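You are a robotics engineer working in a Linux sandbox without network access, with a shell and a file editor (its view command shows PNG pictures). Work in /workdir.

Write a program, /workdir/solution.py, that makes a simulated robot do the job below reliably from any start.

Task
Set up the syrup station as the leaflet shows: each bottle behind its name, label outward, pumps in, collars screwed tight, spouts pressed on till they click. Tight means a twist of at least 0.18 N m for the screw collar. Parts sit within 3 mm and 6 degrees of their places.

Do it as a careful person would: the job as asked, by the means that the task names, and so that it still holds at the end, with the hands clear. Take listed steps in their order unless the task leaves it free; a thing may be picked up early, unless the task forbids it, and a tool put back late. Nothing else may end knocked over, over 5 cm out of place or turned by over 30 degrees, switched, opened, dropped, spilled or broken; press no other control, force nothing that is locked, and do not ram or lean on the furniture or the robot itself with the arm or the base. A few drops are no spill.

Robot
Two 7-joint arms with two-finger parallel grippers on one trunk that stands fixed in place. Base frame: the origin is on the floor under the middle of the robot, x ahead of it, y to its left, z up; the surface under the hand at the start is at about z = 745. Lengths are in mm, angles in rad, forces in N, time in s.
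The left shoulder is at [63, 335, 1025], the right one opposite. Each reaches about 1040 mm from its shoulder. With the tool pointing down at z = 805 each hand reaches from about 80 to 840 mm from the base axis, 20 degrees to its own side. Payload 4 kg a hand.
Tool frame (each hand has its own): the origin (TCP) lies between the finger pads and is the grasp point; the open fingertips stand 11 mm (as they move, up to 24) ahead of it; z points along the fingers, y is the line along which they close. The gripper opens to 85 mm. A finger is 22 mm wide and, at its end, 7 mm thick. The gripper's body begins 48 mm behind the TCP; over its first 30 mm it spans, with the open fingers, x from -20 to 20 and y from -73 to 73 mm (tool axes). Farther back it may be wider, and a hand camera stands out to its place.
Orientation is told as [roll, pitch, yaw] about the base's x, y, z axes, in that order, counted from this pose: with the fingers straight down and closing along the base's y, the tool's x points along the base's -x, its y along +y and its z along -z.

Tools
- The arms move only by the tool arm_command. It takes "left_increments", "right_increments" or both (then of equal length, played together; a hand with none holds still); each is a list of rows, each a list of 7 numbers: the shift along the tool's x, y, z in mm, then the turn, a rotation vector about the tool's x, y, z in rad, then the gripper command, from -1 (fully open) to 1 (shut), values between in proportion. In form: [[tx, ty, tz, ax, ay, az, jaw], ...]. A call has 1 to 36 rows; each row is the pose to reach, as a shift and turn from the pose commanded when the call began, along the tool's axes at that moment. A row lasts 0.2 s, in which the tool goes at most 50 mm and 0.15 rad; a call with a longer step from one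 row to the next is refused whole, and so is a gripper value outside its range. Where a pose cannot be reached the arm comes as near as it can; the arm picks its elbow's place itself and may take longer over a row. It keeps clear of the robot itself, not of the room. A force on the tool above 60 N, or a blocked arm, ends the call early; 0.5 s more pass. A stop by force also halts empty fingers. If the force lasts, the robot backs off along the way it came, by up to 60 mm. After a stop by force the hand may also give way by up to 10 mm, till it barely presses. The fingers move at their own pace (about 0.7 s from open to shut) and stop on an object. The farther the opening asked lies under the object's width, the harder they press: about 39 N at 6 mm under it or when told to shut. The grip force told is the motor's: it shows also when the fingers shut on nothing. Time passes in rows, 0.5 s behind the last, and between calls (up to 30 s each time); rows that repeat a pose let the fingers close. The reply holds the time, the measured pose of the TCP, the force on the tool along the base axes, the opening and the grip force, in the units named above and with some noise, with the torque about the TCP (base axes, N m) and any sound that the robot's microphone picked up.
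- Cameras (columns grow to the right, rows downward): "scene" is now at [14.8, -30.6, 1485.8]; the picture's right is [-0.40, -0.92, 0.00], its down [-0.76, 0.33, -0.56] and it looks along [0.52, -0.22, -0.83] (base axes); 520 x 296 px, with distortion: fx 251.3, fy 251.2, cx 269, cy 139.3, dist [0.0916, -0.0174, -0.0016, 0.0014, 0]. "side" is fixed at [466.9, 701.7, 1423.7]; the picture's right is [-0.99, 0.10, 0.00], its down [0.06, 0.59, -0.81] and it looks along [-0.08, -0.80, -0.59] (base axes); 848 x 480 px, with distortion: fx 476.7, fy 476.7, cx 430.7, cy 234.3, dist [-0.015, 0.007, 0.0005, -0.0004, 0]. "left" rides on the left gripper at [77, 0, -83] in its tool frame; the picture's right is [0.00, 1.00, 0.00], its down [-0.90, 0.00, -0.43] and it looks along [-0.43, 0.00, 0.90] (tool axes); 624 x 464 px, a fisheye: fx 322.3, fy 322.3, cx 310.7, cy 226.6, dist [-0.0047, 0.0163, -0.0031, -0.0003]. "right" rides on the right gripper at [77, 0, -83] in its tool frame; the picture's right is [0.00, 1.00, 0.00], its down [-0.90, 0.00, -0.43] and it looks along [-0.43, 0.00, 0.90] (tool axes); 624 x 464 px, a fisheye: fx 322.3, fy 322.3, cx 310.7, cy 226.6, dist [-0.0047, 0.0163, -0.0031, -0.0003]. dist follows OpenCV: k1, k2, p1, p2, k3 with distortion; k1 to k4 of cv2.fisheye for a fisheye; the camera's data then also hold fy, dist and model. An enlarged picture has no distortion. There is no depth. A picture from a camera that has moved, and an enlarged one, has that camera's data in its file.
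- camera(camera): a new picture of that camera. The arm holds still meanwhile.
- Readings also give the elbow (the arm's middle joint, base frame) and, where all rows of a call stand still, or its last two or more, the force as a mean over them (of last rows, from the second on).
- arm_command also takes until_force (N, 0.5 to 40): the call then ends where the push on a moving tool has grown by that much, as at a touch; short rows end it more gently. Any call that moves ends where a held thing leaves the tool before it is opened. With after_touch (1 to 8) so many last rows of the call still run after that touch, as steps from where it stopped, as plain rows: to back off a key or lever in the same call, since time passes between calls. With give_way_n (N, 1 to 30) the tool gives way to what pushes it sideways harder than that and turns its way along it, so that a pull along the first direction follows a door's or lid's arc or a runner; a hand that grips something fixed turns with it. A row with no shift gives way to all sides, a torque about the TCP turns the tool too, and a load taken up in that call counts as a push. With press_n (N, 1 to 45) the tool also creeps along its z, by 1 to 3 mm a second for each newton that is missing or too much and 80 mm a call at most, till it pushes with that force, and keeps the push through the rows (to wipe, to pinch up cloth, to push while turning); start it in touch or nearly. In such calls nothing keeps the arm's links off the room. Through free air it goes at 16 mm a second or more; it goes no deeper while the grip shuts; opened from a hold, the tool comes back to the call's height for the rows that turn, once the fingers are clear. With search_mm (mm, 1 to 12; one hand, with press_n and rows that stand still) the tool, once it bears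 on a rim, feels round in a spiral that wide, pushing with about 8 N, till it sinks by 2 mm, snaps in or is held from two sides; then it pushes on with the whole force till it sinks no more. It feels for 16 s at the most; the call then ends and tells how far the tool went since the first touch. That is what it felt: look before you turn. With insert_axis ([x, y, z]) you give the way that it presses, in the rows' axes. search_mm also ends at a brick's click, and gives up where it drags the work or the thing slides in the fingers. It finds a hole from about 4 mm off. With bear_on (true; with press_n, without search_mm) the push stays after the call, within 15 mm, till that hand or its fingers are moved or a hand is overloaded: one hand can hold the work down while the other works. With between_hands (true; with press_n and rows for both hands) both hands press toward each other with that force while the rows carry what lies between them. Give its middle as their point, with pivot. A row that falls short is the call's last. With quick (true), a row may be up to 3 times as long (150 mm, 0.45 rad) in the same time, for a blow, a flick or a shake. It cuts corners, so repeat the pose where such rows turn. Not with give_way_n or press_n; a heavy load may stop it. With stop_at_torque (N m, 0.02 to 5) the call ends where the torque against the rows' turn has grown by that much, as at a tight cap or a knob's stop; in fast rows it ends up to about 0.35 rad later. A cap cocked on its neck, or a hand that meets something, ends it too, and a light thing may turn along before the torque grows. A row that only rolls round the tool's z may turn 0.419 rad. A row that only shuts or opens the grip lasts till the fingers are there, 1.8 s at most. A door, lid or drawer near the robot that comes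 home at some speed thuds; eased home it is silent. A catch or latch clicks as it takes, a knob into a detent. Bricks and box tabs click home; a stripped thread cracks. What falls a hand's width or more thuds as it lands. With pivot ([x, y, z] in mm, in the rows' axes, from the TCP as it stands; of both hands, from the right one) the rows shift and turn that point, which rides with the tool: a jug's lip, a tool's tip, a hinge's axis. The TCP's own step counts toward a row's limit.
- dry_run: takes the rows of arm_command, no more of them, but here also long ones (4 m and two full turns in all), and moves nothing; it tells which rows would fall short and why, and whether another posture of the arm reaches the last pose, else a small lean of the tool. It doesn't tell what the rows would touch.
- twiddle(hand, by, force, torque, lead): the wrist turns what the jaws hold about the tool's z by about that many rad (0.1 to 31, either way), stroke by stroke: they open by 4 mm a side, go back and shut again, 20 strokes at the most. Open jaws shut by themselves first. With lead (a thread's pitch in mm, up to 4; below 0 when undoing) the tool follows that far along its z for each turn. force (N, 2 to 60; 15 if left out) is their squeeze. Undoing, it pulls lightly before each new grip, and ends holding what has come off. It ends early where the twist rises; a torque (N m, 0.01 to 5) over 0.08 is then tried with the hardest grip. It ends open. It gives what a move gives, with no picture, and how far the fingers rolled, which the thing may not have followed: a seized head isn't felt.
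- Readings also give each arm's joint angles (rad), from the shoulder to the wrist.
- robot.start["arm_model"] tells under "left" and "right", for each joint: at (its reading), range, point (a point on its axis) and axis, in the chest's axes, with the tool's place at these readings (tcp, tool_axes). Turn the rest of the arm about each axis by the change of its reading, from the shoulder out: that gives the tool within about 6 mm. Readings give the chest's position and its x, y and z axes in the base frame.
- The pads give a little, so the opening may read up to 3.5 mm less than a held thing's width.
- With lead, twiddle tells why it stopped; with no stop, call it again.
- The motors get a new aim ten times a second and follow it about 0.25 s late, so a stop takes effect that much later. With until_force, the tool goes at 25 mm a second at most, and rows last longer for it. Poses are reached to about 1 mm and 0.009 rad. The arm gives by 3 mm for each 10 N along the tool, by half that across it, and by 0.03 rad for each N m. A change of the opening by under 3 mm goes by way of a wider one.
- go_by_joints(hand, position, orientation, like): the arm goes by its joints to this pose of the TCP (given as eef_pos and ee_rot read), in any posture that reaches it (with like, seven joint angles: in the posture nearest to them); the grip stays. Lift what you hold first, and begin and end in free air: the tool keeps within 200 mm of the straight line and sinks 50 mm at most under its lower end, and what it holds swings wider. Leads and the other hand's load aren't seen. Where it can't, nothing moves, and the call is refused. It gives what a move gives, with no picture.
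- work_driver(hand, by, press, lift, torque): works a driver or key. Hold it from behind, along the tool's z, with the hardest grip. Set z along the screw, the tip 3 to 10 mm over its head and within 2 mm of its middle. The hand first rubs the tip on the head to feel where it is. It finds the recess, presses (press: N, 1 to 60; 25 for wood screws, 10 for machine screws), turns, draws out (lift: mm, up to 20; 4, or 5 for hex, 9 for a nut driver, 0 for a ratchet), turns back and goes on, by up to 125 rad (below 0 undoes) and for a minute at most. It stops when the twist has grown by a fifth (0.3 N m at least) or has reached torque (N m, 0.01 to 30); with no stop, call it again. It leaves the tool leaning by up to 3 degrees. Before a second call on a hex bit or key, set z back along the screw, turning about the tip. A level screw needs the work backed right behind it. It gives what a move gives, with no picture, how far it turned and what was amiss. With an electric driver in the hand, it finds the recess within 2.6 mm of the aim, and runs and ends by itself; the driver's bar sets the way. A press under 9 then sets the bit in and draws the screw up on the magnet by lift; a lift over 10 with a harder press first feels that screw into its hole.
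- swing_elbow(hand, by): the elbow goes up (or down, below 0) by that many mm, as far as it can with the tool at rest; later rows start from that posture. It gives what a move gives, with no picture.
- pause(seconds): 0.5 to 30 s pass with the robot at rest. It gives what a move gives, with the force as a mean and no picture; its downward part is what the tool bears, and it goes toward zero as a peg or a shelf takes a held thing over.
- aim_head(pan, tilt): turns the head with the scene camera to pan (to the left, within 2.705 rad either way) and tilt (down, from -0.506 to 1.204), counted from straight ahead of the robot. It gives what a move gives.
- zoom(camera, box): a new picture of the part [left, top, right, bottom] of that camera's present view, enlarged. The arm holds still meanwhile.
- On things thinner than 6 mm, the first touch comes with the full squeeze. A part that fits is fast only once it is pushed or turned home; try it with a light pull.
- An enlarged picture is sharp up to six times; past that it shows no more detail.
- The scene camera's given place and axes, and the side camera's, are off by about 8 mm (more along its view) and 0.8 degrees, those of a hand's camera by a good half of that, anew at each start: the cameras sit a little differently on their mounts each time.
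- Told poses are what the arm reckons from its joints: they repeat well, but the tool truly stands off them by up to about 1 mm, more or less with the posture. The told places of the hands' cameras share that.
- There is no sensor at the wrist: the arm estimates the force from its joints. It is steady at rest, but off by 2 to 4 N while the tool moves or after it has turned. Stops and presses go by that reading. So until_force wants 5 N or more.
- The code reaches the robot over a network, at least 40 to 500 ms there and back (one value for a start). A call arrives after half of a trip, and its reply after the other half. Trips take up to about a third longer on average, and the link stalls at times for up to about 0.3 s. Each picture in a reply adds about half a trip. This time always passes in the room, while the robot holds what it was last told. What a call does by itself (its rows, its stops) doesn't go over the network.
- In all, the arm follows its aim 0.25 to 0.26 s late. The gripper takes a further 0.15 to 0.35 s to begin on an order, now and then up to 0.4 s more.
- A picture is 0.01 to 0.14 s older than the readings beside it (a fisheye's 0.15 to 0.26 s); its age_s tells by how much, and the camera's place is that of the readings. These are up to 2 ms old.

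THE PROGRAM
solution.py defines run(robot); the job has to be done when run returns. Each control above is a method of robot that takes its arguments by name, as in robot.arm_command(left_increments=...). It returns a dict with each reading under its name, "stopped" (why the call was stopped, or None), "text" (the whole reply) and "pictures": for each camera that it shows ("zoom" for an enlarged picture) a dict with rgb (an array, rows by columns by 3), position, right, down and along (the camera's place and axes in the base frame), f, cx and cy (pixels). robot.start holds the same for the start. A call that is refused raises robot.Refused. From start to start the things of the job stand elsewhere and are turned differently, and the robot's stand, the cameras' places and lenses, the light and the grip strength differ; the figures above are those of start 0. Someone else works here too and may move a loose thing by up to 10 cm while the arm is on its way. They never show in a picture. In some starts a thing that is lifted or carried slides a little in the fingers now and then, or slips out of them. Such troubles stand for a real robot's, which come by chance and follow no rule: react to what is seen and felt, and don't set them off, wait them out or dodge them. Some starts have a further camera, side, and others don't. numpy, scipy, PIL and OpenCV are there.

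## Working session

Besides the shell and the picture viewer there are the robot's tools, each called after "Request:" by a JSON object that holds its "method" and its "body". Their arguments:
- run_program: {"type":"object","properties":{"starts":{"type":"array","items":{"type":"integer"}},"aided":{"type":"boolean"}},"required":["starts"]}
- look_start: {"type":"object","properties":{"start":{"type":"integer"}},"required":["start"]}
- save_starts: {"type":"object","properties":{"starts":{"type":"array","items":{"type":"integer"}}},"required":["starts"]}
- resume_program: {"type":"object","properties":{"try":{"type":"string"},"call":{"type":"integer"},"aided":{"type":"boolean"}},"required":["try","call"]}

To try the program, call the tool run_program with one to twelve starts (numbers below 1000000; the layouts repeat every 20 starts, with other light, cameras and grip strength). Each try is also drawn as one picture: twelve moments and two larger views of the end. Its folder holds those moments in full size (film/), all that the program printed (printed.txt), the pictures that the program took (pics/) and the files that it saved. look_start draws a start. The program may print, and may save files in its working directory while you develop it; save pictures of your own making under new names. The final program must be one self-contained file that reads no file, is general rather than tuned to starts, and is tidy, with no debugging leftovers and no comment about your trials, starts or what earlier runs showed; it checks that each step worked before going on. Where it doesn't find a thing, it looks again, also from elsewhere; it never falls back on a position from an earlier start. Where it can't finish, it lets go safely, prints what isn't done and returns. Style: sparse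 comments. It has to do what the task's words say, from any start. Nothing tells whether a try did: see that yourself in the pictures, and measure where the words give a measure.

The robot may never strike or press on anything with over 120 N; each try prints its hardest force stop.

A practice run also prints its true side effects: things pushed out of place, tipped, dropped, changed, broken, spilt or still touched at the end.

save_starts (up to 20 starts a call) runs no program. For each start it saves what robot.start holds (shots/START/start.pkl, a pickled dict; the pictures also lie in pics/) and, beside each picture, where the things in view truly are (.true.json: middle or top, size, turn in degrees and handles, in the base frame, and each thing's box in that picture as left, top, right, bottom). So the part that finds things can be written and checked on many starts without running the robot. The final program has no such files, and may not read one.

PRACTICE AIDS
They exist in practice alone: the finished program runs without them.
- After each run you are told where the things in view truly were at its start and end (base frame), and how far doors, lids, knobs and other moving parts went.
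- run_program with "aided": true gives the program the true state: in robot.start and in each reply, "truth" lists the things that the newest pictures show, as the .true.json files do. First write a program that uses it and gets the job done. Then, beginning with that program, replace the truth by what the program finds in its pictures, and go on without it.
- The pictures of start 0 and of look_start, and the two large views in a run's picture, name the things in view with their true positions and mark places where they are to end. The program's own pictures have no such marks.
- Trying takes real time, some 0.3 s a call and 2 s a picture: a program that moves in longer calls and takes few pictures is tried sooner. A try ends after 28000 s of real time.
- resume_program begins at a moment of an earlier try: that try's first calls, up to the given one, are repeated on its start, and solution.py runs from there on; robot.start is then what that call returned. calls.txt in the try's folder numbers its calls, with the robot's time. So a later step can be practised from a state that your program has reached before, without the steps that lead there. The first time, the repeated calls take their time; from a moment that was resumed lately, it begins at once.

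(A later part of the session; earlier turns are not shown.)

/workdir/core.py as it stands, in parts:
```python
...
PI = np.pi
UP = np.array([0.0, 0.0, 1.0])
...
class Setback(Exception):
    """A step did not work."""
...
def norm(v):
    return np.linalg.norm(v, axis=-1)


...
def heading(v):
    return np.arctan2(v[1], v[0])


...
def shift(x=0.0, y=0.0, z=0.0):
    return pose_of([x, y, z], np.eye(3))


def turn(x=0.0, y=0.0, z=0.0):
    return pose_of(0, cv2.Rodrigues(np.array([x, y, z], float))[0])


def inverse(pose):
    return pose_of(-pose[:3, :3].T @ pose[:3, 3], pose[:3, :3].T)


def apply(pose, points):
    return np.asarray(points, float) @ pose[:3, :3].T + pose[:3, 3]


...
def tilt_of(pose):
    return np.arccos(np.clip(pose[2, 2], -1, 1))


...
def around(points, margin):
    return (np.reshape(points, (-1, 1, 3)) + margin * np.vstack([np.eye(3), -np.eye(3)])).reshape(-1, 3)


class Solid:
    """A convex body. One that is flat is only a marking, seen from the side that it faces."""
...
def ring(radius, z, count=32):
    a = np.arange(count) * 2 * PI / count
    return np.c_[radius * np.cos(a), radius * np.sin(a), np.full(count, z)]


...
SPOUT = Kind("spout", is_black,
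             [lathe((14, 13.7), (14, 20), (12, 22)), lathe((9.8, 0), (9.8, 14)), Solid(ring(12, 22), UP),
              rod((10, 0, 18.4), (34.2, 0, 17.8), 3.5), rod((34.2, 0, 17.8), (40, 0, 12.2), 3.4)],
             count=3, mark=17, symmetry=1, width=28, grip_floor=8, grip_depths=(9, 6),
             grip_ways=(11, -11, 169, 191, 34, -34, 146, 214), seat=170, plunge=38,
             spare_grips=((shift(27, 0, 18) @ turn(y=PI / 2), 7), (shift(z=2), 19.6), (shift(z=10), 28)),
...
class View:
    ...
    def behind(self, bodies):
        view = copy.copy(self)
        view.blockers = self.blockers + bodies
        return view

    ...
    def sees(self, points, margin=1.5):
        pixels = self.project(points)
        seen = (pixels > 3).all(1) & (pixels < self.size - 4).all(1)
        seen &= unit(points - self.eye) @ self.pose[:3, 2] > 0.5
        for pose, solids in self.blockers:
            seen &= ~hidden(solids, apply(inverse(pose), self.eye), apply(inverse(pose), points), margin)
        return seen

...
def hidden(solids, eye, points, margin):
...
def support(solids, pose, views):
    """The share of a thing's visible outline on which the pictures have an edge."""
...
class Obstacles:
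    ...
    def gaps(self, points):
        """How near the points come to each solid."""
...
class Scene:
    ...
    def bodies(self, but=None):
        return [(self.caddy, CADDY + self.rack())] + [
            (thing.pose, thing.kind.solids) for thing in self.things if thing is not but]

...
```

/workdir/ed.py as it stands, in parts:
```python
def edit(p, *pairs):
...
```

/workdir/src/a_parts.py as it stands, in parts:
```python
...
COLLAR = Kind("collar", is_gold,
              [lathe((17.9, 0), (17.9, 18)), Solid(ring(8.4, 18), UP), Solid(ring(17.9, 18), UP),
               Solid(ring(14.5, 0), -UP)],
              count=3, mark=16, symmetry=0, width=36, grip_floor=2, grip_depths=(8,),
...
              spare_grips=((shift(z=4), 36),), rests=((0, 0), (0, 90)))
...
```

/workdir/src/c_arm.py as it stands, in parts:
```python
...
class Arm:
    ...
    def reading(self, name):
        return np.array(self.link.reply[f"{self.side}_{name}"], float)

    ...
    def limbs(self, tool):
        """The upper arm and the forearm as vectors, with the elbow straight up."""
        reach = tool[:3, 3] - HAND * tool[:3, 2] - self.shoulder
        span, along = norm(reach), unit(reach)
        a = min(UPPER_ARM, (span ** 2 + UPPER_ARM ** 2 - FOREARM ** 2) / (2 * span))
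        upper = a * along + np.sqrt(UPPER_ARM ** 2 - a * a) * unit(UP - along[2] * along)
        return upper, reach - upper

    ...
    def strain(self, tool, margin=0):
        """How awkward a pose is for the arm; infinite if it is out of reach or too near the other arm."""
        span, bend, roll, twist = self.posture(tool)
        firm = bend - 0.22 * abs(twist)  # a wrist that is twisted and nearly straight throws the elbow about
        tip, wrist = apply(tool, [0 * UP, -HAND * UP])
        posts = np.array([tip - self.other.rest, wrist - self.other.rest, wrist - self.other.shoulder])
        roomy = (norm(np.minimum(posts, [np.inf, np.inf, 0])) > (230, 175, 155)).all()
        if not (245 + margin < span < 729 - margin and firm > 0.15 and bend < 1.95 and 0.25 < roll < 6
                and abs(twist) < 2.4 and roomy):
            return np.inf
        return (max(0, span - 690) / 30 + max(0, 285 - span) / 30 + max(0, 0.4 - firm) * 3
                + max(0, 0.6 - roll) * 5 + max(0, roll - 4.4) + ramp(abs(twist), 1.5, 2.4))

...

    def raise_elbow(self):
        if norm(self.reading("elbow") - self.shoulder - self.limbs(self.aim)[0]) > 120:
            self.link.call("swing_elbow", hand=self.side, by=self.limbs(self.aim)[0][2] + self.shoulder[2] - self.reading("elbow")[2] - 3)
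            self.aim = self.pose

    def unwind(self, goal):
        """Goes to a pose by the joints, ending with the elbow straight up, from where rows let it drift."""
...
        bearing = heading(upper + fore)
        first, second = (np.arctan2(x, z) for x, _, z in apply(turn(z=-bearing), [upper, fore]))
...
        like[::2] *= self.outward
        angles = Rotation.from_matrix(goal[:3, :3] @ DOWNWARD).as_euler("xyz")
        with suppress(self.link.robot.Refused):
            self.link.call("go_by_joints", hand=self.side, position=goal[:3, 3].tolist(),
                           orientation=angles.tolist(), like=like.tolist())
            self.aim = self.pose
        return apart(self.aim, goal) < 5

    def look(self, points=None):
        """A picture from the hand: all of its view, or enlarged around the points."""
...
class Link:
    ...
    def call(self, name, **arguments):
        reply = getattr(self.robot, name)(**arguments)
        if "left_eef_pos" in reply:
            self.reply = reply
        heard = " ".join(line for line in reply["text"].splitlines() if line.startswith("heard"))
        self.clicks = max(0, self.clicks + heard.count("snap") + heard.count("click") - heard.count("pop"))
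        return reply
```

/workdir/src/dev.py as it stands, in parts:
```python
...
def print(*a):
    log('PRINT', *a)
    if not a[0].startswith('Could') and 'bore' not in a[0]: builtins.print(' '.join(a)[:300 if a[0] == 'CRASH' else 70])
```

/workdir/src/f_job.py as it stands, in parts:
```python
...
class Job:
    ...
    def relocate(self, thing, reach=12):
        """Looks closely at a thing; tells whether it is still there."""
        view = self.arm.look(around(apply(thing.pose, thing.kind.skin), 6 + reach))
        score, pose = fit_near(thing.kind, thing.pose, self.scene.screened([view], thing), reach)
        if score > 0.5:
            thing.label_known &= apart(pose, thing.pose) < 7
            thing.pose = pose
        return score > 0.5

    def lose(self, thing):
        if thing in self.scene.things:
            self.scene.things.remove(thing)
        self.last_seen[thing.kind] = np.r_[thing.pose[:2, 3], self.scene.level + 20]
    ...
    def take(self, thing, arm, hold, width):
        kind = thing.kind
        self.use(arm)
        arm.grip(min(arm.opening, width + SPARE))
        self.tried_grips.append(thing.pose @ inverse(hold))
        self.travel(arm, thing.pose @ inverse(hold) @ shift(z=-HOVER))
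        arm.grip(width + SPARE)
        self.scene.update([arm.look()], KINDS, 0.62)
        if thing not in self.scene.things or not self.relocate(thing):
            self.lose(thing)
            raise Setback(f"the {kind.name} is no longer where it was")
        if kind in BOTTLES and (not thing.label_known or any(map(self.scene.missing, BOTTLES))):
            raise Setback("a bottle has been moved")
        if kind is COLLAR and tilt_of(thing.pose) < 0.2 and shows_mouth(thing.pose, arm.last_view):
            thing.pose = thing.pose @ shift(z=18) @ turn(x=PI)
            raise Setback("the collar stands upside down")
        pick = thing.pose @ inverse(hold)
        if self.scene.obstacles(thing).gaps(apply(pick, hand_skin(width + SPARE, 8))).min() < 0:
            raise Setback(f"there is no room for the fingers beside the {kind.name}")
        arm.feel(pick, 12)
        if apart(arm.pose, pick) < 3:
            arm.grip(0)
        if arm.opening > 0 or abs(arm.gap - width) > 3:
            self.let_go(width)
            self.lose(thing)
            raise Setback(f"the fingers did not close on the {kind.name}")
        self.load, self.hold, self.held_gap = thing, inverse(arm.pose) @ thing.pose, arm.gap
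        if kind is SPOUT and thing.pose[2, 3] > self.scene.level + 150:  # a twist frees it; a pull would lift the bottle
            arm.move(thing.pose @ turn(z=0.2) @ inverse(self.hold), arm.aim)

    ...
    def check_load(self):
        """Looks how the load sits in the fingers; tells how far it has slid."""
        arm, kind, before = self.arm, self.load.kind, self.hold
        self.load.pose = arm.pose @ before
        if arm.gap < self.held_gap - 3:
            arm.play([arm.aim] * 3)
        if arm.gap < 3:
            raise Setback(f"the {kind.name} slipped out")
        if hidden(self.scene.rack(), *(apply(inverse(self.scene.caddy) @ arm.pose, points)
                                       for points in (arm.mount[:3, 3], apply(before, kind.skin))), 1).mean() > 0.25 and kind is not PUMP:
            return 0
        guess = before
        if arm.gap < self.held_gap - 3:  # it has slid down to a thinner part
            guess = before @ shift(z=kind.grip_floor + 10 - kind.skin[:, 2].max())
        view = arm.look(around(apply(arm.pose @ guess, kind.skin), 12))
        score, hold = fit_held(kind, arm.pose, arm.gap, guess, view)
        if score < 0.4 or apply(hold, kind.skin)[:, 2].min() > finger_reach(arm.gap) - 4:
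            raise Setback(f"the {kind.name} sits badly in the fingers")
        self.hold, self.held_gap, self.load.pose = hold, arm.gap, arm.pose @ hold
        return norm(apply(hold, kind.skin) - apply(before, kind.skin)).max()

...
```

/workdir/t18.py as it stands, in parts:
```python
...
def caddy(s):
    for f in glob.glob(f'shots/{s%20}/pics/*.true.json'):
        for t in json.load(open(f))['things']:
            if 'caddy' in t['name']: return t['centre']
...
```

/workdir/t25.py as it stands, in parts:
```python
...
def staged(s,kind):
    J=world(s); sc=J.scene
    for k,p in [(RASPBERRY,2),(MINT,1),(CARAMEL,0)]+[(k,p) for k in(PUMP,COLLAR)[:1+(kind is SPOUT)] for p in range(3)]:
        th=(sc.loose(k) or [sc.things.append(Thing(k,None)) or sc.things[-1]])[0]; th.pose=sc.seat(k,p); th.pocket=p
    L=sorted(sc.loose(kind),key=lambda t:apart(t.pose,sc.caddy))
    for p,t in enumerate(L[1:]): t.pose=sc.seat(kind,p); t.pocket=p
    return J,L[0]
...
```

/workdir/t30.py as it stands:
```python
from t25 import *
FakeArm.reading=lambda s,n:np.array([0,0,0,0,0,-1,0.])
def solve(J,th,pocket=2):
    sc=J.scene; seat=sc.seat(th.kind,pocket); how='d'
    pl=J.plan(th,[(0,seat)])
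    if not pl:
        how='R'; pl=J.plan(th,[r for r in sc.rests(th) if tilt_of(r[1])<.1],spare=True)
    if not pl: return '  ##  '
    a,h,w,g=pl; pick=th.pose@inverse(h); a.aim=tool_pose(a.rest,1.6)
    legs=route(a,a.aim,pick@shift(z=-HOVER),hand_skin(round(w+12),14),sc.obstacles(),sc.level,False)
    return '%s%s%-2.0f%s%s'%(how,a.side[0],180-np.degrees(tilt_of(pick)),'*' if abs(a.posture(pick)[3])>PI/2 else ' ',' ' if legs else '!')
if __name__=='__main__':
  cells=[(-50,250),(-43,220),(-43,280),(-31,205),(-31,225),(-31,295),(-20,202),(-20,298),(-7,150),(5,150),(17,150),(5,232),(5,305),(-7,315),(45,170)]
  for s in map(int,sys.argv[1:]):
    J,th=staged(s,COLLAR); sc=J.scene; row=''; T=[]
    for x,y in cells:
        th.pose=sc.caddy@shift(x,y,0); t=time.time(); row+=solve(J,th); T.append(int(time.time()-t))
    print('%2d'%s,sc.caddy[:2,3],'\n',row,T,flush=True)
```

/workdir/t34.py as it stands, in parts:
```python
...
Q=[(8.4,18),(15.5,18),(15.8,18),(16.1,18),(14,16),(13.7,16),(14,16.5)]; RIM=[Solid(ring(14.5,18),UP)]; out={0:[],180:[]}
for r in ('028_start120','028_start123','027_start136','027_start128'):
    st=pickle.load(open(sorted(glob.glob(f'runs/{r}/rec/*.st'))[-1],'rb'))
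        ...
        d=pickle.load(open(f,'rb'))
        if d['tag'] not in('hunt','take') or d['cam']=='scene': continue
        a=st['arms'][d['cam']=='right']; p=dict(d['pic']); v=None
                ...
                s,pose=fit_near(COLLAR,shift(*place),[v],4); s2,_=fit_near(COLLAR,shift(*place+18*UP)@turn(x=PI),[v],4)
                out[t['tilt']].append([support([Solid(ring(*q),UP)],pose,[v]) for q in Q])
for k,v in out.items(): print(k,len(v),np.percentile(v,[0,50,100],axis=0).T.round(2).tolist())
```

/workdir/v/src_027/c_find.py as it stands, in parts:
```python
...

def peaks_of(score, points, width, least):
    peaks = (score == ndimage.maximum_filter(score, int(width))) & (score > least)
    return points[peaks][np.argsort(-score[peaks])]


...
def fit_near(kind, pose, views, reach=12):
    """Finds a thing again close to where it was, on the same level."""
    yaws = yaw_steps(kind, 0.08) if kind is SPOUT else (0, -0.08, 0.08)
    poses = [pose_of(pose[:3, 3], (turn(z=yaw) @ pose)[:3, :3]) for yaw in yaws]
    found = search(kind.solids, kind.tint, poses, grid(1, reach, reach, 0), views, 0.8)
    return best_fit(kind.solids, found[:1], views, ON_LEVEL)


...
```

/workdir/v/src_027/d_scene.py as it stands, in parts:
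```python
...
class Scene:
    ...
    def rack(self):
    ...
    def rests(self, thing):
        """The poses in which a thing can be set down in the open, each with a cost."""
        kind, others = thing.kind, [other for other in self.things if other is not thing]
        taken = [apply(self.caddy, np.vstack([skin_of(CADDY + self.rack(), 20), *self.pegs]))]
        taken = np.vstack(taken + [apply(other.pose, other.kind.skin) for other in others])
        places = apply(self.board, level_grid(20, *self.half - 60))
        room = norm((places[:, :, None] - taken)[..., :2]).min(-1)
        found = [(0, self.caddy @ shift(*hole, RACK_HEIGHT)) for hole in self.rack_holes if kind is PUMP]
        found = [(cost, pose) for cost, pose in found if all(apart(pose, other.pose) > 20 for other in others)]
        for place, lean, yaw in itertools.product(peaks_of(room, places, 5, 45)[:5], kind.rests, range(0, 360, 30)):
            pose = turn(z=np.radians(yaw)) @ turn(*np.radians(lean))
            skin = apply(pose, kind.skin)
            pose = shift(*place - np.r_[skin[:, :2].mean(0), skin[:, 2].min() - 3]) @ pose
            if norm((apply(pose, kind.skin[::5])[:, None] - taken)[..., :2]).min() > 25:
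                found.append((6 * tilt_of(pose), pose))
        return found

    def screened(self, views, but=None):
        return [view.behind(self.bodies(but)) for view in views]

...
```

```bash
cd /workdir; python - <<'E'
from ed import edit
edit('src/c_arm.py',
("    def raise_elbow(self","    def unwind(self",'''    def raise_elbow(self):
        drift = self.reading("elbow") - self.shoulder - self.limbs(self.aim)[0]
        if norm(drift) > 120 and drift[2] < -10:
            with suppress(self.link.robot.Refused):
                self.link.call("swing_elbow", hand=self.side, by=float(-drift[2]))
                self.aim = self.pose

'''))
edit('src/f_job.py',
("        if hidden(self.scene.rack()","        guess = before\n",""),
("        if kind is COLLAR and tilt_of(thing.pose) < 0.2 and shows","        pick = thing.pose @",""),
("""        view = arm.look(around(apply(arm.pose @ guess, kind.skin), 12))
""","""        skin = apply(arm.pose @ guess, kind.skin)
        view = arm.look(around(skin, 12))
        if view.behind([(self.scene.caddy, self.scene.rack())]).sees(skin).sum() < 0.6 * view.sees(skin).sum():
            return 0
"""),
("""            thing.pose = pose
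        return score > 0.5
""","""            thing.pose = pose
            if thing.kind is COLLAR and thing.pocket is None and shows_mouth(pose, views):
                thing.pose = pose @ shift(z=18) @ turn(x=PI)
                raise Setback("the collar stands upside down")
        return score > 0.5
"""),
("""        view = self.arm.look(around(apply(thing.pose, thing.kind.skin), 6 + reach))
        score, pose = fit_near(thing.kind, thing.pose, self.scene.screened([view], thing), reach)
""","""        views = self.scene.screened([self.arm.look(around(apply(thing.pose, thing.kind.skin), 6 + reach))], thing)
        score, pose = fit_near(thing.kind, thing.pose, views, reach)
"""))
edit('src/c_find.py',("def peaks_of(",'''def shows_mouth(pose, views):
    """Tells whether a collar shows its threaded mouth where its narrow hole should be."""
    hole, mouth = [Solid(ring(8.4, 18), UP)], [Solid(ring(15.4, 18), UP), Solid(ring(14, 16.5), UP)]
    return support(mouth, pose, views) > max(0.4, support(hole, pose, views))


def peaks_of('''))
edit('src/a_parts.py',("Solid(ring(14.5, 0), -UP)","Solid(ring(15.4, 0), -UP)"))
edit('src/d_scene.py',("""            skin = apply(pose, kind.skin)
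            height =""","""            if kind is COLLAR and tilt_of(pose) < 0.35 and abs(pose[2, 3] - self.level) < 8:
                pose = shift(*pose[:2, 3], self.level)
            skin = apply(pose, kind.skin)
            height ="""))
s=open('t34.py').read()
s=s.replace("[support([Solid(ring(*q),UP)],pose,[v]) for q in Q]","[shows_mouth(pose,[v])*1.0, support([Solid(ring(15.4, 18), UP), Solid(ring(14, 16.5), UP)],pose,[v])-support([Solid(ring(8.4, 18), UP)],pose,[v])]").replace("('028_start120','028_start123','027_start136','027_start128')","[x[5:] for x in glob.glob('runs/02[678]*')]").replace("d['tag'] not in('hunt','take')","d['tag']!='take'")
open('t34.py','w').write(s)
E
./mk dev; (python t34.py; python t30.py 12 15 16 2) > /tmp/a.txt 2>&1 & python t30.py 0 1 3 18 >/tmp/b.txt; python t8.py 0 1 2 3 15 16 >> /tmp/b.txt; wait; cat /tmp/a.txt /tmp/b.txt
```

```text
1690 core.py
0 128 [[0.0, 0.0, 0.0], [-0.77, -0.64, -0.18]]
180 19 [[1.0, 1.0, 1.0], [0.32, 0.47, 0.66]]
12 [525.  25.] 
 dl50  dl50  dl50    ##  dl40  dr50    ##  dl40    ##  dr40* dl20  dl20  dl20  dl30  dl0    [6, 4, 4, 9, 2, 4, 8, 2, 9, 2, 2, 1, 1, 1, 1]
15 [425.  75.] 
 dl50  dl50  dl50    ##  dl40    ##  dl40  dr40    ##    ##  dl20  dl20  dl20  dl30  dl0    [12, 8, 11, 8, 2, 7, 2, 2, 8, 9, 2, 1, 1, 1, 1]
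16 [625.  75.] 
 dl50  dl50  dr50* dl50  dl40  dr50  dl40  dr40    ##  dr40* dr20  dl20  dl20  dl30  dl10   [2, 2, 2, 1, 1, 3, 2, 1, 8, 2, 2, 1, 1, 1, 2]
 2 [475.  75.] 
 dl50  dl50  dl50    ##  dl40  dr50  dl40  dr40    ##  dl30  dl30  dl20  dl20  dl30  dl0    [8, 8, 7, 8, 3, 3, 8, 1, 9, 2, 2, 1, 1, 1, 1]
 0 [ 475. -125.] 
 dl50    ##  dl50    ##  dl40  dl50  dr40* dl40    ##  dr40  dr30  dl30  dl30  dl40  dr0    [2, 8, 3, 7, 1, 2, 1, 2, 8, 2, 2, 1, 1, 2, 1]
 1 [ 575. -125.] 
   ##    ##  dl50  dr50* dl50  dl50  dr40  dr40*   ##  dr30  dr20  dr20  dr20  dr40* dr0    [7, 7, 2, 6, 2, 1, 2, 1, 8, 2, 2, 1, 2, 1, 1]
 3 [525. -75.] 
 dl50  dl50  dl50    ##  dl40  dl50  dr40* dl40    ##  dr40* dr30  dl20  dl30  dl40  dr0    [2, 2, 2, 8, 1, 1, 2, 1, 8, 2, 2, 1, 1, 1, 1]
18 [575.  25.] 
 dl50  dl50  dl50    ##  dl40  dr50  dl40  dl40    ##  dr40* dr20  dl20  dl20  dl30  dl0    [2, 2, 2, 7, 2, 3, 2, 2, 8, 2, 2, 1, 1, 1, 2]
0 r l 10° L4 0s | m l 0° L3 0s | c l 0° L3 0s | p r 0° L4 1s | p r 0° L4 0s | p r 0° L4 0s | c r 0° L4 2s | c r 0° L4 1s | c r 0° L2 1s | s r 0° L4 1s | s r 0° L4 0s | s r 0° L2 0s
1 r r 0° L4 0s | m r 0° L3 0s | c r 0° L3 0s | p r 0° L4 0s | p r 0° L4 0s | p r 0° L4 0s | c r 0° L4 2s | c r 0° L4 1s | c r 0° L2 1s | s r 0° L4 0s | s r 0° L4 0s | s r 0° L2 0s
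2 r l 0° L4 0s | m l 0° L3 0s | c l 0° L3 0s | p l 10° L4 0s | p r 0° L4 0s | p r 0° L4 0s | c r 0° L4 3s | c r 0° L4 2s | c r 0° L2 1s | s l 0° L2 0s | s l 0° L4 0s | s l 0° L2 0s
3 r l 10° L4 0s | m l 0° L3 0s | c l 0° L3 0s | p r 0° L4 0s | p r 0° L4 0s | p r 0° L4 0s | c r 0° L4 2s | c r 0° L4 1s | c r 0° L2 1s | s r 0° L4 0s | s r 0° L4 0s | s r 0° L2 0s
15 r l 0° L4 0s | m l 0° L3 0s | c l 0° L3 0s | p l 0° L4 1s | p l 10° L4 1s | p r 0° L4 0s | c r 0° L4 2s | c r 0° L4 3s | c r 0° L2 1s | s r 0° L4 0s | s r 0° L4 0s | s r 10° L2 0s
16 r l 0° L4 0s | m l 0° L3 0s | c l 0° L3 0s | p r 20° L4 1s | p r 20° L4 1s | p r 10° L4 0s | c l 0° L4 2s | c l 10° L4 2s | c r 10° L2 2s | s l 0° L4 0s | s l 0° L4 0s | s l 10° L2 0s
```

```bash
cd /workdir; sed -i 's/> (230, 175, 155))/> (230, 145, 145))/' src/c_arm.py; ./mk dev; cat > t36.py <<'E'
from t30 import *
import copy
kind={'c':COLLAR,'s':SPOUT}[sys.argv[1]]; rng=np.random.default_rng(int(sys.argv[2])); N=int(sys.argv[3]); n=0; W={}; t0=time.time(); C=Counter()
while n<N and time.time()-t0<500:
    s=int(rng.integers(20))
    if s not in W: W[s]=staged(s,kind)
    J,th=W[s]; sc=J.scene; k=rng.choice(3,p=[.6,.2,.2]); d=rng.uniform(30,100); a=rng.uniform(0,2*PI); x0=45 if kind is COLLAR else 115
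    x,y=x0+d*np.cos(a),170+68*k+d*np.sin(a); th.pose=sc.caddy@shift(x,y,0)@turn(z=rng.uniform(0,2*PI)*(kind is SPOUT))
    if Obstacles(sc.bodies(th)).gaps(apply(th.pose,kind.skin)).min()<7 or y>335 or x>175 or any(np.hypot(x-x0,y-170-68*j)<44 for j in range(k+1,3)): continue
    n+=1; r=solve(J,th); C[r[0]+r[2:5].strip()]+=1
    if '#' in r or '!' in r or 'R' in r: print(s,sc.caddy[:2,3],round(x),round(y),'%.0f'%np.degrees(heading((inverse(sc.caddy)@th.pose)[:3,0])),r)
print(n,dict(C))
E
python t36.py c 1 300 > /tmp/a.txt 2>&1 & python t36.py s 2 400 >/tmp/b.txt; wait; cat /tmp/a.txt /tmp/b.txt
```

```text
1690 core.py
7 [ 525. -125.] 2 147 0   ##  
1 [ 575. -125.] -54 253 0   ##  
18 [575.  25.] -37 207 0   ##  
4 [ 575. -125.] -36 296 0   ##  
3 [525. -75.] -1 148 0   ##  
6 [525. -75.] 0 148 0   ##  
11 [ 575. -125.] -49 281 0   ##  
1 [ 575. -125.] -40 204 0   ##  
300 {'d0': 100, 'd40': 21, 'd10': 58, 'd30': 46, 'd20': 58, ' ##': 8, 'd50': 9}
9 [475. -75.] 21 158 142 Rl25  
400 {'d0': 300, 'd20': 7, 'd10': 92, 'R25': 1}
```

```bash
cd /workdir && ls && cat mk && wc -l src/*.py && ls tries 2>/dev/null | tail -20
```

```text
base.py
cl
core.py
cq
dl.py
e1.py
ed.py
fix.pkl
inj.txt
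lay.py
lg
mg
mk
mont.py
pics
res.txt
runs
sh.py
shots
sm
solution.py
src
start0
stop.txt
t1.py
t10.py
t11.py
t12.py
t13.py
t14.py
t15.py
t16.py
t17.py
t18.py
t19.py
t2.py
t20.py
t21.py
t22.py
t23.py
t24.py
t25.py
t26.py
t27.py
t28.py
t29.py
t3.py
t30.py
t31.py
t32.py
t33.py
t34.py
t35.py
t36.py
t4.py
t5.py
t6.py
t7.py
t8.py
t9.py
v
#!/bin/bash
# ./mk [dev [extra.py]]
cd /workdir
cat src/a_geo.py src/a_parts.py src/b_view.py src/c_find.py src/c_arm.py src/d_scene.py src/e_plan.py src/f_job.py > core.py
cp core.py solution.py
[ -n "$1" ] && cat src/dev.py $2 >> solution.py
python -c "import solution" && wc -l core.py
  198 src/a_geo.py
  114 src/a_parts.py
  219 src/b_view.py
  169 src/c_arm.py
  167 src/c_find.py
  166 src/d_scene.py
   94 src/dev.py
  139 src/e_plan.py
  518 src/f_job.py
   19 src/x_curve.py
   30 src/x_drop.py
   28 src/x_inj.py
   15 src/x_j.py
   26 src/x_nook.py
   12 src/x_res.py
   26 src/x_strip.py
   23 src/x_tq.py
 1963 total
```

```bash
cd /workdir && cat src/a_geo.py src/a_parts.py src/c_arm.py
```

```text
"""Sets up the syrup station: bottles into the caddy, then pumps, collars and spouts."""
import copy
import heapq
import itertools
from collections import Counter
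from contextlib import suppress
from dataclasses import dataclass
from functools import cached_property, lru_cache, partial

import cv2
import numpy as np
from scipy import ndimage
from scipy.optimize import least_squares
from scipy.spatial import ConvexHull
from scipy.spatial.transform import Rotation

cv2.setNumThreads(1)
PI = np.pi
UP = np.array([0.0, 0.0, 1.0])
DOWNWARD = np.diag([-1.0, 1.0, -1.0])
TABLE_GUESS = 745.0


class Setback(Exception):
    """A step did not work."""
    weight = 1


class Impasse(Setback):
    """A step did not work, and trying it again is unlikely to help."""
    weight = 4


# Poses are 4 x 4 matrices, in mm.

def norm(v):
    return np.linalg.norm(v, axis=-1)


def unit(v):
    return v / np.maximum(norm(v), 1e-9)[..., None]


def wrap(angle):
    return (angle + PI) % (2 * PI) - PI


def heading(v):
    return np.arctan2(v[1], v[0])


def pose_of(position, rotation):
    pose = np.eye(4)
    pose[:3, :3], pose[:3, 3] = rotation, position
    return pose


def shift(x=0.0, y=0.0, z=0.0):
    return pose_of([x, y, z], np.eye(3))


def turn(x=0.0, y=0.0, z=0.0):
    return pose_of(0, cv2.Rodrigues(np.array([x, y, z], float))[0])


def inverse(pose):
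    return pose_of(-pose[:3, :3].T @ pose[:3, 3], pose[:3, :3].T)


def apply(pose, points):
    return np.asarray(points, float) @ pose[:3, :3].T + pose[:3, 3]


def nudge(step):
    return shift(*step[:3]) @ turn(*step[3:])


def step_of(pose):
    return np.r_[pose[:3, 3], Rotation.from_matrix(pose[:3, :3]).as_rotvec()]


def tilt_of(pose):
    return np.arccos(np.clip(pose[2, 2], -1, 1))


def apart(a, b):
    return norm(a[:3, 3] - b[:3, 3])


def tool_pose(position, yaw, lean=(0.0, 0.0)):
    return shift(*position) @ turn(*lean) @ turn(z=yaw) @ pose_of(0, DOWNWARD)


def yaw_and_lean(tool):
    back = -tool[:3, 2]
    lean = unit(np.cross(UP, back))[:2] * np.arccos(np.clip(back[2], -1, 1))
    return heading(-(turn(*-lean) @ tool)[:3, 0]), lean


def grid(step, *halves):
    axes = [np.arange(-(half // step), half // step + 1) * step for half in halves]
    return np.stack(np.meshgrid(*axes, indexing="ij"), -1).reshape(-1, len(halves))


def level_grid(step, x, y):
    return grid(step, x, y, 0).reshape(2 * int(x // step) + 1, -1, 3)


def around(points, margin):
    return (np.reshape(points, (-1, 1, 3)) + margin * np.vstack([np.eye(3), -np.eye(3)])).reshape(-1, 3)


class Solid:
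    """A convex body. One that is flat is only a marking, seen from the side that it faces."""

    def __init__(self, corners, faces=None, clear=False):
        self.corners = np.array(corners, float)
        self.faces, self.clear = faces, clear
        self.middle = self.corners.mean(0)
        self.radius = norm(self.corners - self.middle).max()
        if faces is None:
            self.planes = np.unique(ConvexHull(self.corners).equations.round(4), axis=0)

    def distance(self, points):
        return (points @ self.planes[:, :3].T + self.planes[:, 3]).max(-1)

    def hides(self, eye, points, margin):
        at_eye = self.planes[:, :3] @ eye + self.planes[:, 3] - margin
        rate = (points - eye) @ self.planes[:, :3].T
        t = -at_eye / np.where(abs(rate) < 1e-9, 1e-9, rate)
        entering = rate < -1e-9
        first = np.where(entering, t, 0).max(1, initial=0)
        return first < np.where(entering, 1, t).min(1, initial=1)


def skin_of(solids, spacing):
    points = [solid.corners for solid in solids]
    for solid in solids:
        if solid.faces is None:
            for a, b, c in solid.corners[ConvexHull(solid.corners).simplices]:
                n = int(2 * max(norm(b - a), norm(c - a), norm(c - b)) / spacing) + 1
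                i, j = np.triu_indices(n + 1)
                points.append(a + np.outer(i / n, b - a) + np.outer(1 - j / n, c - a))
    points = np.vstack(points)
    return points[np.unique(np.round(points / spacing), axis=0, return_index=True)[1]]


def box(x, y, z):
    return Solid(list(itertools.product(x, y, z)))


def ring(radius, z, count=32):
    a = np.arange(count) * 2 * PI / count
    return np.c_[radius * np.cos(a), radius * np.sin(a), np.full(count, z)]


def lathe(*profile, count=32, clear=False):
    return Solid(np.vstack([ring(r, z, count) for r, z in profile]), clear=clear)


def square(half, z, corner=0.0):
    a = (np.arange(4)[:, None] + np.linspace(0, 1, 4)).ravel() * PI / 2
    side = np.repeat([[1, 1], [-1, 1], [-1, -1], [1, -1]], 4, axis=0)
    return np.c_[side * (half - corner) + corner * np.c_[np.cos(a), np.sin(a)], np.full(16, z)]


def rod(a, b, radius):
    a, b = np.array(a, float), np.array(b, float)
    rim = Rotation.align_vectors([b - a], [UP])[0].apply(ring(radius, 0, 16))
    return Solid(np.vstack([a + rim, b + rim]))


def finger_reach(gap):
    return np.sqrt(57.15 ** 2 - (gap / 2 - 5.5) ** 2) - 33.0


@lru_cache
def hand_solids(gap):
    h, tip = gap / 2, finger_reach(gap)
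    knuckle = 64 + 0.11 * gap
    sections = [(11, [(h, tip), (h + 7.5, tip), (h, tip - 38), (h + 7.5, tip - 38)]),
                (8, [(h + 7, tip - 8), (h + 13, tip - 18), (h + 15, tip - 40), (h + 7, tip - 40)]),
                (14, [(h + 2, tip - 38), (h + 27, tip - 38), (h + 31, tip - 48), (knuckle, -60),
                      (knuckle, -80), (20, -80)]),
                (20, [(h + 1, tip - 40), (h + 14, tip - 40), (22, -70), (6, -66)])]
    solids = [Solid([(x, side * y, z) for x in (-half, half) for y, z in outline])
              for half, outline in sections for side in (-1, 1)]
    return solids + [box((-21, 21), (-36, 36), (-80, -48)), box((-58, -20), (-18, 18), (-105, -55)),
                     lathe((40, -72), (47, -130), (47, -260), count=12),
                     box((30, 82), (-60, 60), (-172, -128))]


@lru_cache
def hand_skin(gap, spacing):
    camera, wrist = box((62, 104), (-18, 18), (-118, -76)), lathe((60, -260), (60, -365), count=12)
    solids = hand_solids(gap)
    return np.vstack([skin_of(solids[:4], spacing / 2), skin_of(solids[4:] + [camera], spacing),
                      skin_of([wrist], 3 * spacing)])


def ramp(value, zero, one):
    return np.clip((value - zero) / (one - zero), 0, 1)


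# Colour tests take the three channels of View.colour.

def is_teal(light, red, blue):
    return ramp(red, -0.1, -0.2) * ramp(blue - red, 0.08, 0.16)


def is_plain(light, red, blue):
    return ramp(abs(red), 0.24, 0.1) * ramp(abs(blue), 0.18, 0.08)


def is_white(light, red, blue):
    return is_plain(light, red, blue) * ramp(light, 0.4, 0.85)


def is_black(light, red, blue):
    return is_plain(light, red, blue) * ramp(light, 1.0, 0.7)


def is_gold(light, red, blue):
    return ramp(red - 2 * blue, 0.3, 0.65) * ramp(blue, -0.15, -0.3)


def is_green(light, red, blue):
    return ramp(red, 0.0, -0.15) * ramp(blue, -0.08, -0.18)


def is_brown(light, red, blue):
    return ramp(red, 0.0, 0.15) * ramp(blue, -0.03, -0.09) * ramp(blue, -0.4, -0.28)


def is_red(light, red, blue):
    return ramp(red, 0.08, 0.28) * ramp(blue, -0.09, -0.04)


@dataclass(eq=False)
class Kind:
    """A part's origin lies on its axis where it bears on its seat; x points to its label or nozzle."""
    name: str
    tint: object
    solids: list
    count: int
    mark: float  # the height at which its colour shows best
    symmetry: int  # the turns that give the same outline; 0 if it is round
    width: float  # where it is gripped
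    grip_floor: float  # how far down the fingertips come
    grip_depths: tuple
    grip_ways: tuple  # degrees
    seat: float  # its place above the caddy's foot
    plunge: float  # how far above that it is lined up
    spare_grips: tuple = ()  # (axis, width) of more round places by which to pick it up
    rests: tuple = ((0, 0),)  # the leans about x and y, in degrees, in which it can be set down

    @cached_property
    def skin(self):
        return skin_of(self.solids, 5)

    @property
    def top(self):
        return [solid for solid in self.solids if solid.middle[2] > 0]


CADDY = [box((-40, 40), (-120, 120), (0, 36))]
POCKETS = (-80, 0, 80)
CADDY_TOP = [Solid([(x, y, 36) for x in (-40, 40) for y in (-120, 120)], UP)] + [
    Solid(square(27, 36) + [0, y, 0], UP) for y in POCKETS]
BOARD_THICKNESS, RACK_HEIGHT, RACK_SPAN = 12, 126, 110

GLASS = [Solid(np.vstack([square(22.5, 0, 8), square(24, 1.6, 8), square(24, 97, 8), square(14, 110, 6)]), clear=True),
         lathe((13.4, 110), (13.4, 130), clear=True),
         Solid(square(22, 90, 7.3), UP), Solid(ring(13.4, 130), UP), Solid(ring(11.4, 130), UP)]
MINT, CARAMEL, RASPBERRY = BOTTLES = [
    Kind(f"{name} bottle", tint, GLASS, count=1, mark=80, symmetry=4, width=48, grip_floor=69, grip_depths=(14,),
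         grip_ways=(0, 90, 180, 270), seat=8, plunge=44)
    for name, tint in (("mint", is_green), ("caramel", is_brown), ("raspberry", is_red))]
PUMP = Kind("pump", is_white,
            [lathe((13.1, 0), (13.1, 1.8)), lathe((7.5, 1.8), (7.5, 18.6), (4, 21.6)),
             lathe((4, 21), (4, 41), (3, 42)), Solid(ring(3, 42), UP),
             lathe((9.3, 0), (9.3, -34), (3, -40), count=16), lathe((3, -40), (3, -118), count=12)],
            count=3, mark=4, symmetry=0, width=15, grip_floor=3.8, grip_depths=(8, 4),
            grip_ways=tuple(range(0, 360, 15)), seat=138, plunge=134,
            spare_grips=((shift(z=-17), 18.6),), rests=((0, 85),))
COLLAR = Kind("collar", is_gold,
              [lathe((17.9, 0), (17.9, 18)), Solid(ring(8.4, 18), UP), Solid(ring(17.9, 18), UP),
               Solid(ring(15.4, 0), -UP)],
              count=3, mark=16, symmetry=0, width=36, grip_floor=2, grip_depths=(8,),
              grip_ways=tuple(range(0, 360, 5)), seat=131.5, plunge=82,
              spare_grips=((shift(z=4), 36),), rests=((0, 0), (0, 90)))
SPOUT = Kind("spout", is_black,
             [lathe((14, 13.7), (14, 20), (12, 22)), lathe((9.8, 0), (9.8, 14)), Solid(ring(12, 22), UP),
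              rod((10, 0, 18.4), (34.2, 0, 17.8), 3.5), rod((34.2, 0, 17.8), (40, 0, 12.2), 3.4)],
             count=3, mark=17, symmetry=1, width=28, grip_floor=8, grip_depths=(9, 6),
             grip_ways=(11, -11, 169, 191, 34, -34, 146, 214), seat=170, plunge=38,
             spare_grips=((shift(27, 0, 18) @ turn(y=PI / 2), 7), (shift(z=2), 19.6), (shift(z=10), 28)),
             rests=((0, 0), (15, 0), (-15, 0), (75, 0), (-75, 0), (105, 0), (-105, 0), (17, -86), (-17, -86)))
KINDS = BOTTLES + [PUMP, COLLAR, SPOUT]


@dataclass(eq=False)
class Thing:
    kind: Kind
    pose: np.ndarray
    pocket: object = None  # set once it is fitted
    label_known: bool = False
    proven: bool = False  # its place or its tightness has been checked

    @property
    def mark(self):
        return apply(self.pose, [0, 0, self.kind.mark])


UPPER_ARM, FOREARM, HAND = 420.8, 314.3, 309.5


def rows_through(poses, stride):
    steps = [step_of(inverse(a) @ b) for a, b in zip(poses, poses[1:])]
    lengths = np.array([max(norm(s[:3]) / stride, norm(s[3:]) / 0.14, 1e-6) for s in steps])
    ends = np.cumsum(lengths)
    count = int(np.ceil(ends[-1]))
    shares = np.ones(count) if count < 2 else np.r_[0.5, np.ones(count - 1), 0.5]
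    rows = []
    for at in np.cumsum(shares) / shares.sum() * ends[-1]:
        k = min(np.searchsorted(ends, at), len(steps) - 1)
        rows.append(poses[k] @ nudge(steps[k] * (1 - (ends[k] - at) / lengths[k])))
    return rows


class Arm:
    def __init__(self, link, side):
        self.link, self.side = link, side
        self.outward = 1 if side == "left" else -1
        start = link.reply
        chest = pose_of(start["chest position"], np.array(start["chest axes"]).T)
        self.shoulder = apply(chest, link.robot.start["arm_model"][side]["point"][1])
        self.aim = self.pose
        self.opening = 85.0
        self.lens = View(link.call("camera", camera=side)["pictures"][side])
        self.mount = inverse(self.pose) @ self.lens.told
        self.fix, self.caddy, self.other = np.eye(4), None, None

    def reading(self, name):
        return np.array(self.link.reply[f"{self.side}_{name}"], float)

    @property
    def pose(self):
        rotation = Rotation.from_euler("xyz", self.reading("ee_rot")).as_matrix()
        return pose_of(self.reading("eef_pos"), rotation @ DOWNWARD)

    @property
    def gap(self):
        return float(self.reading("finger_gap"))

    @property
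    def rest(self):
        further = 0 if self.caddy is None else max(0, self.outward * self.caddy[1, 3] + 30)
        return np.array([240, self.outward * (390 + further), TABLE_GUESS + 390])

    def limbs(self, tool):
        """The upper arm and the forearm as vectors, with the elbow straight up."""
        reach = tool[:3, 3] - HAND * tool[:3, 2] - self.shoulder
        span, along = norm(reach), unit(reach)
        a = min(UPPER_ARM, (span ** 2 + UPPER_ARM ** 2 - FOREARM ** 2) / (2 * span))
        upper = a * along + np.sqrt(UPPER_ARM ** 2 - a * a) * unit(UP - along[2] * along)
        return upper, reach - upper

    def posture(self, tool):
        """The span from shoulder to wrist, and the wrist's bend, roll (0 to 2 pi) and twist."""
        upper, fore = self.limbs(tool)
        back, side = -unit(fore) @ tool[:3, :3], unit(np.cross(UP, upper + fore))
        twist = heading([np.cross(side, unit(fore)), side] @ tool[:3, 2])
        return norm(upper + fore), np.arccos(np.clip(-back[2], -1, 1)), heading(back) % (2 * PI), twist

    def strain(self, tool, margin=0):
        """How awkward a pose is for the arm; infinite if it is out of reach or too near the other arm."""
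        span, bend, roll, twist = self.posture(tool)
        firm = bend - 0.22 * abs(twist)  # a wrist that is twisted and nearly straight throws the elbow about
        tip, wrist = apply(tool, [0 * UP, -HAND * UP])
        posts = np.array([tip - self.other.rest, wrist - self.other.rest, wrist - self.other.shoulder])
        roomy = (norm(np.minimum(posts, [np.inf, np.inf, 0])) > (230, 145, 145)).all()
        if not (245 + margin < span < 729 - margin and firm > 0.15 and bend < 1.95 and 0.25 < roll < 6
                and abs(twist) < 2.4 and roomy):
            return np.inf
        return (max(0, span - 690) / 30 + max(0, 285 - span) / 30 + max(0, 0.4 - firm) * 3
                + max(0, 0.6 - roll) * 5 + max(0, roll - 4.4) + ramp(abs(twist), 1.5, 2.4))

    def yaws(self, start, goal):
        """The tool's yaw at both ends, counted so that the wrist does not cross its stop."""
        (*_, first, twist), (*_, last, last_twist) = self.posture(start), self.posture(goal)
        if start is self.aim and (joints := self.reading("joint angles"))[5] > 0:
            felt = PI - self.outward * joints[6]
            first = felt + wrap(first - felt)
        a, b = yaw_and_lean(start)[0], yaw_and_lean(goal)[0]
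        swept = wrap(heading(goal[:3, 3] - self.shoulder) - heading(start[:3, 3] - self.shoulder))
        rough = a + last - first + swept + twist - last_twist
        return a, rough + wrap(b - rough)

    def play(self, poses, openings=None, **options):
        """Runs the poses as rows and tells why they were cut short, if they were."""
        openings = openings or [self.opening] * len(poses)
        for i in range(0, len(poses), 36):
            rows = [[*step_of(inverse(self.aim) @ pose).tolist(), float(1 - opening / 42.5)]
                    for pose, opening in zip(poses[i:i + 36], openings[i:i + 36])]
            reply = self.link.call("arm_command", **{f"{self.side}_increments": rows}, **options)
            last = i + len(rows) - 1
            self.opening = openings[last]
            if reply["stopped"] or "out of reach" in reply["text"]:
                self.aim = self.pose
                return reply["stopped"] or "out of reach"
            self.aim = poses[last]
        return None

    def move(self, *legs, stride=45.0):
        """Each leg is a pose or a list of poses; the hand slows down between legs."""
        rows = [self.aim]
        for leg in legs:
            rows += rows_through([rows[-1], *np.reshape(leg, (-1, 4, 4))], stride)
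        if trouble := legs and self.play(rows[1:] + rows[-1:]):
            raise Setback(f"the {self.side} arm was stopped: {trouble}")
        self.aim = self.aim @ nudge(0.2 * step_of(inverse(self.aim) @ self.pose))

    def feel(self, goal, force, stride=5.0):
        """Moves slowly towards the goal; tells whether something stopped it."""
        return self.play(rows_through([self.aim, goal], stride), until_force=force) is not None

    def grip(self, opening):
        if abs(opening - self.opening) > 0.5:
            self.play([self.aim], [opening])

    def raise_elbow(self):
        drift = self.reading("elbow") - self.shoulder - self.limbs(self.aim)[0]
        if norm(drift) > 120 and drift[2] < -10:
            with suppress(self.link.robot.Refused):
                self.link.call("swing_elbow", hand=self.side, by=float(-drift[2]))
                self.aim = self.pose

    def unwind(self, goal):
        """Goes to a pose by the joints, ending with the elbow straight up, from where rows let it drift."""
        (upper, fore), (_, bend, roll, twist) = self.limbs(goal), self.posture(goal)
        bearing = heading(upper + fore)
        first, second = (np.arctan2(x, z) for x, _, z in apply(turn(z=-bearing), [upper, fore]))
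        like = np.array([-bearing, first, 0, second - first, twist, bend, PI - roll])
        like[::2] *= self.outward
        angles = Rotation.from_matrix(goal[:3, :3] @ DOWNWARD).as_euler("xyz")
        with suppress(self.link.robot.Refused):
            self.link.call("go_by_joints", hand=self.side, position=goal[:3, 3].tolist(),
                           orientation=angles.tolist(), like=like.tolist())
            self.aim = self.pose
        return apart(self.aim, goal) < 5

    def look(self, points=None):
        """A picture from the hand: all of its view, or enlarged around the points."""
        if points is None:
            picture = self.link.call("camera", camera=self.side)["pictures"][self.side]
        else:
            self.lens.pose = self.pose @ self.mount @ self.fix
            reply = self.link.call("zoom", camera=self.side, box=self.lens.box_around(points))
            picture = reply["pictures"]["zoom"]
        return View(picture, self.fix, [(self.pose, hand_solids(self.gap + 4))], self.lens.white)

    def viewpoint(self, target, distance, yaw, lean=(0.0, 0.0)):
        tool = tool_pose(target, yaw, lean)
        sight = np.array([-np.sin(0.2), 0, np.cos(0.2)])
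        return tool @ shift(*(-distance * sight - self.mount[:3, 3]))


class Link:
    """Passes calls to the robot; keeps the newest readings and counts the clicks that still hold."""

    def __init__(self, robot):
        self.robot, self.reply, self.clicks = robot, robot.start, 0

    def call(self, name, **arguments):
        reply = getattr(self.robot, name)(**arguments)
        if "left_eef_pos" in reply:
            self.reply = reply
        heard = " ".join(line for line in reply["text"].splitlines() if line.startswith("heard"))
        self.clicks = max(0, self.clicks + heard.count("snap") + heard.count("click") - heard.count("pop"))
        return reply
```

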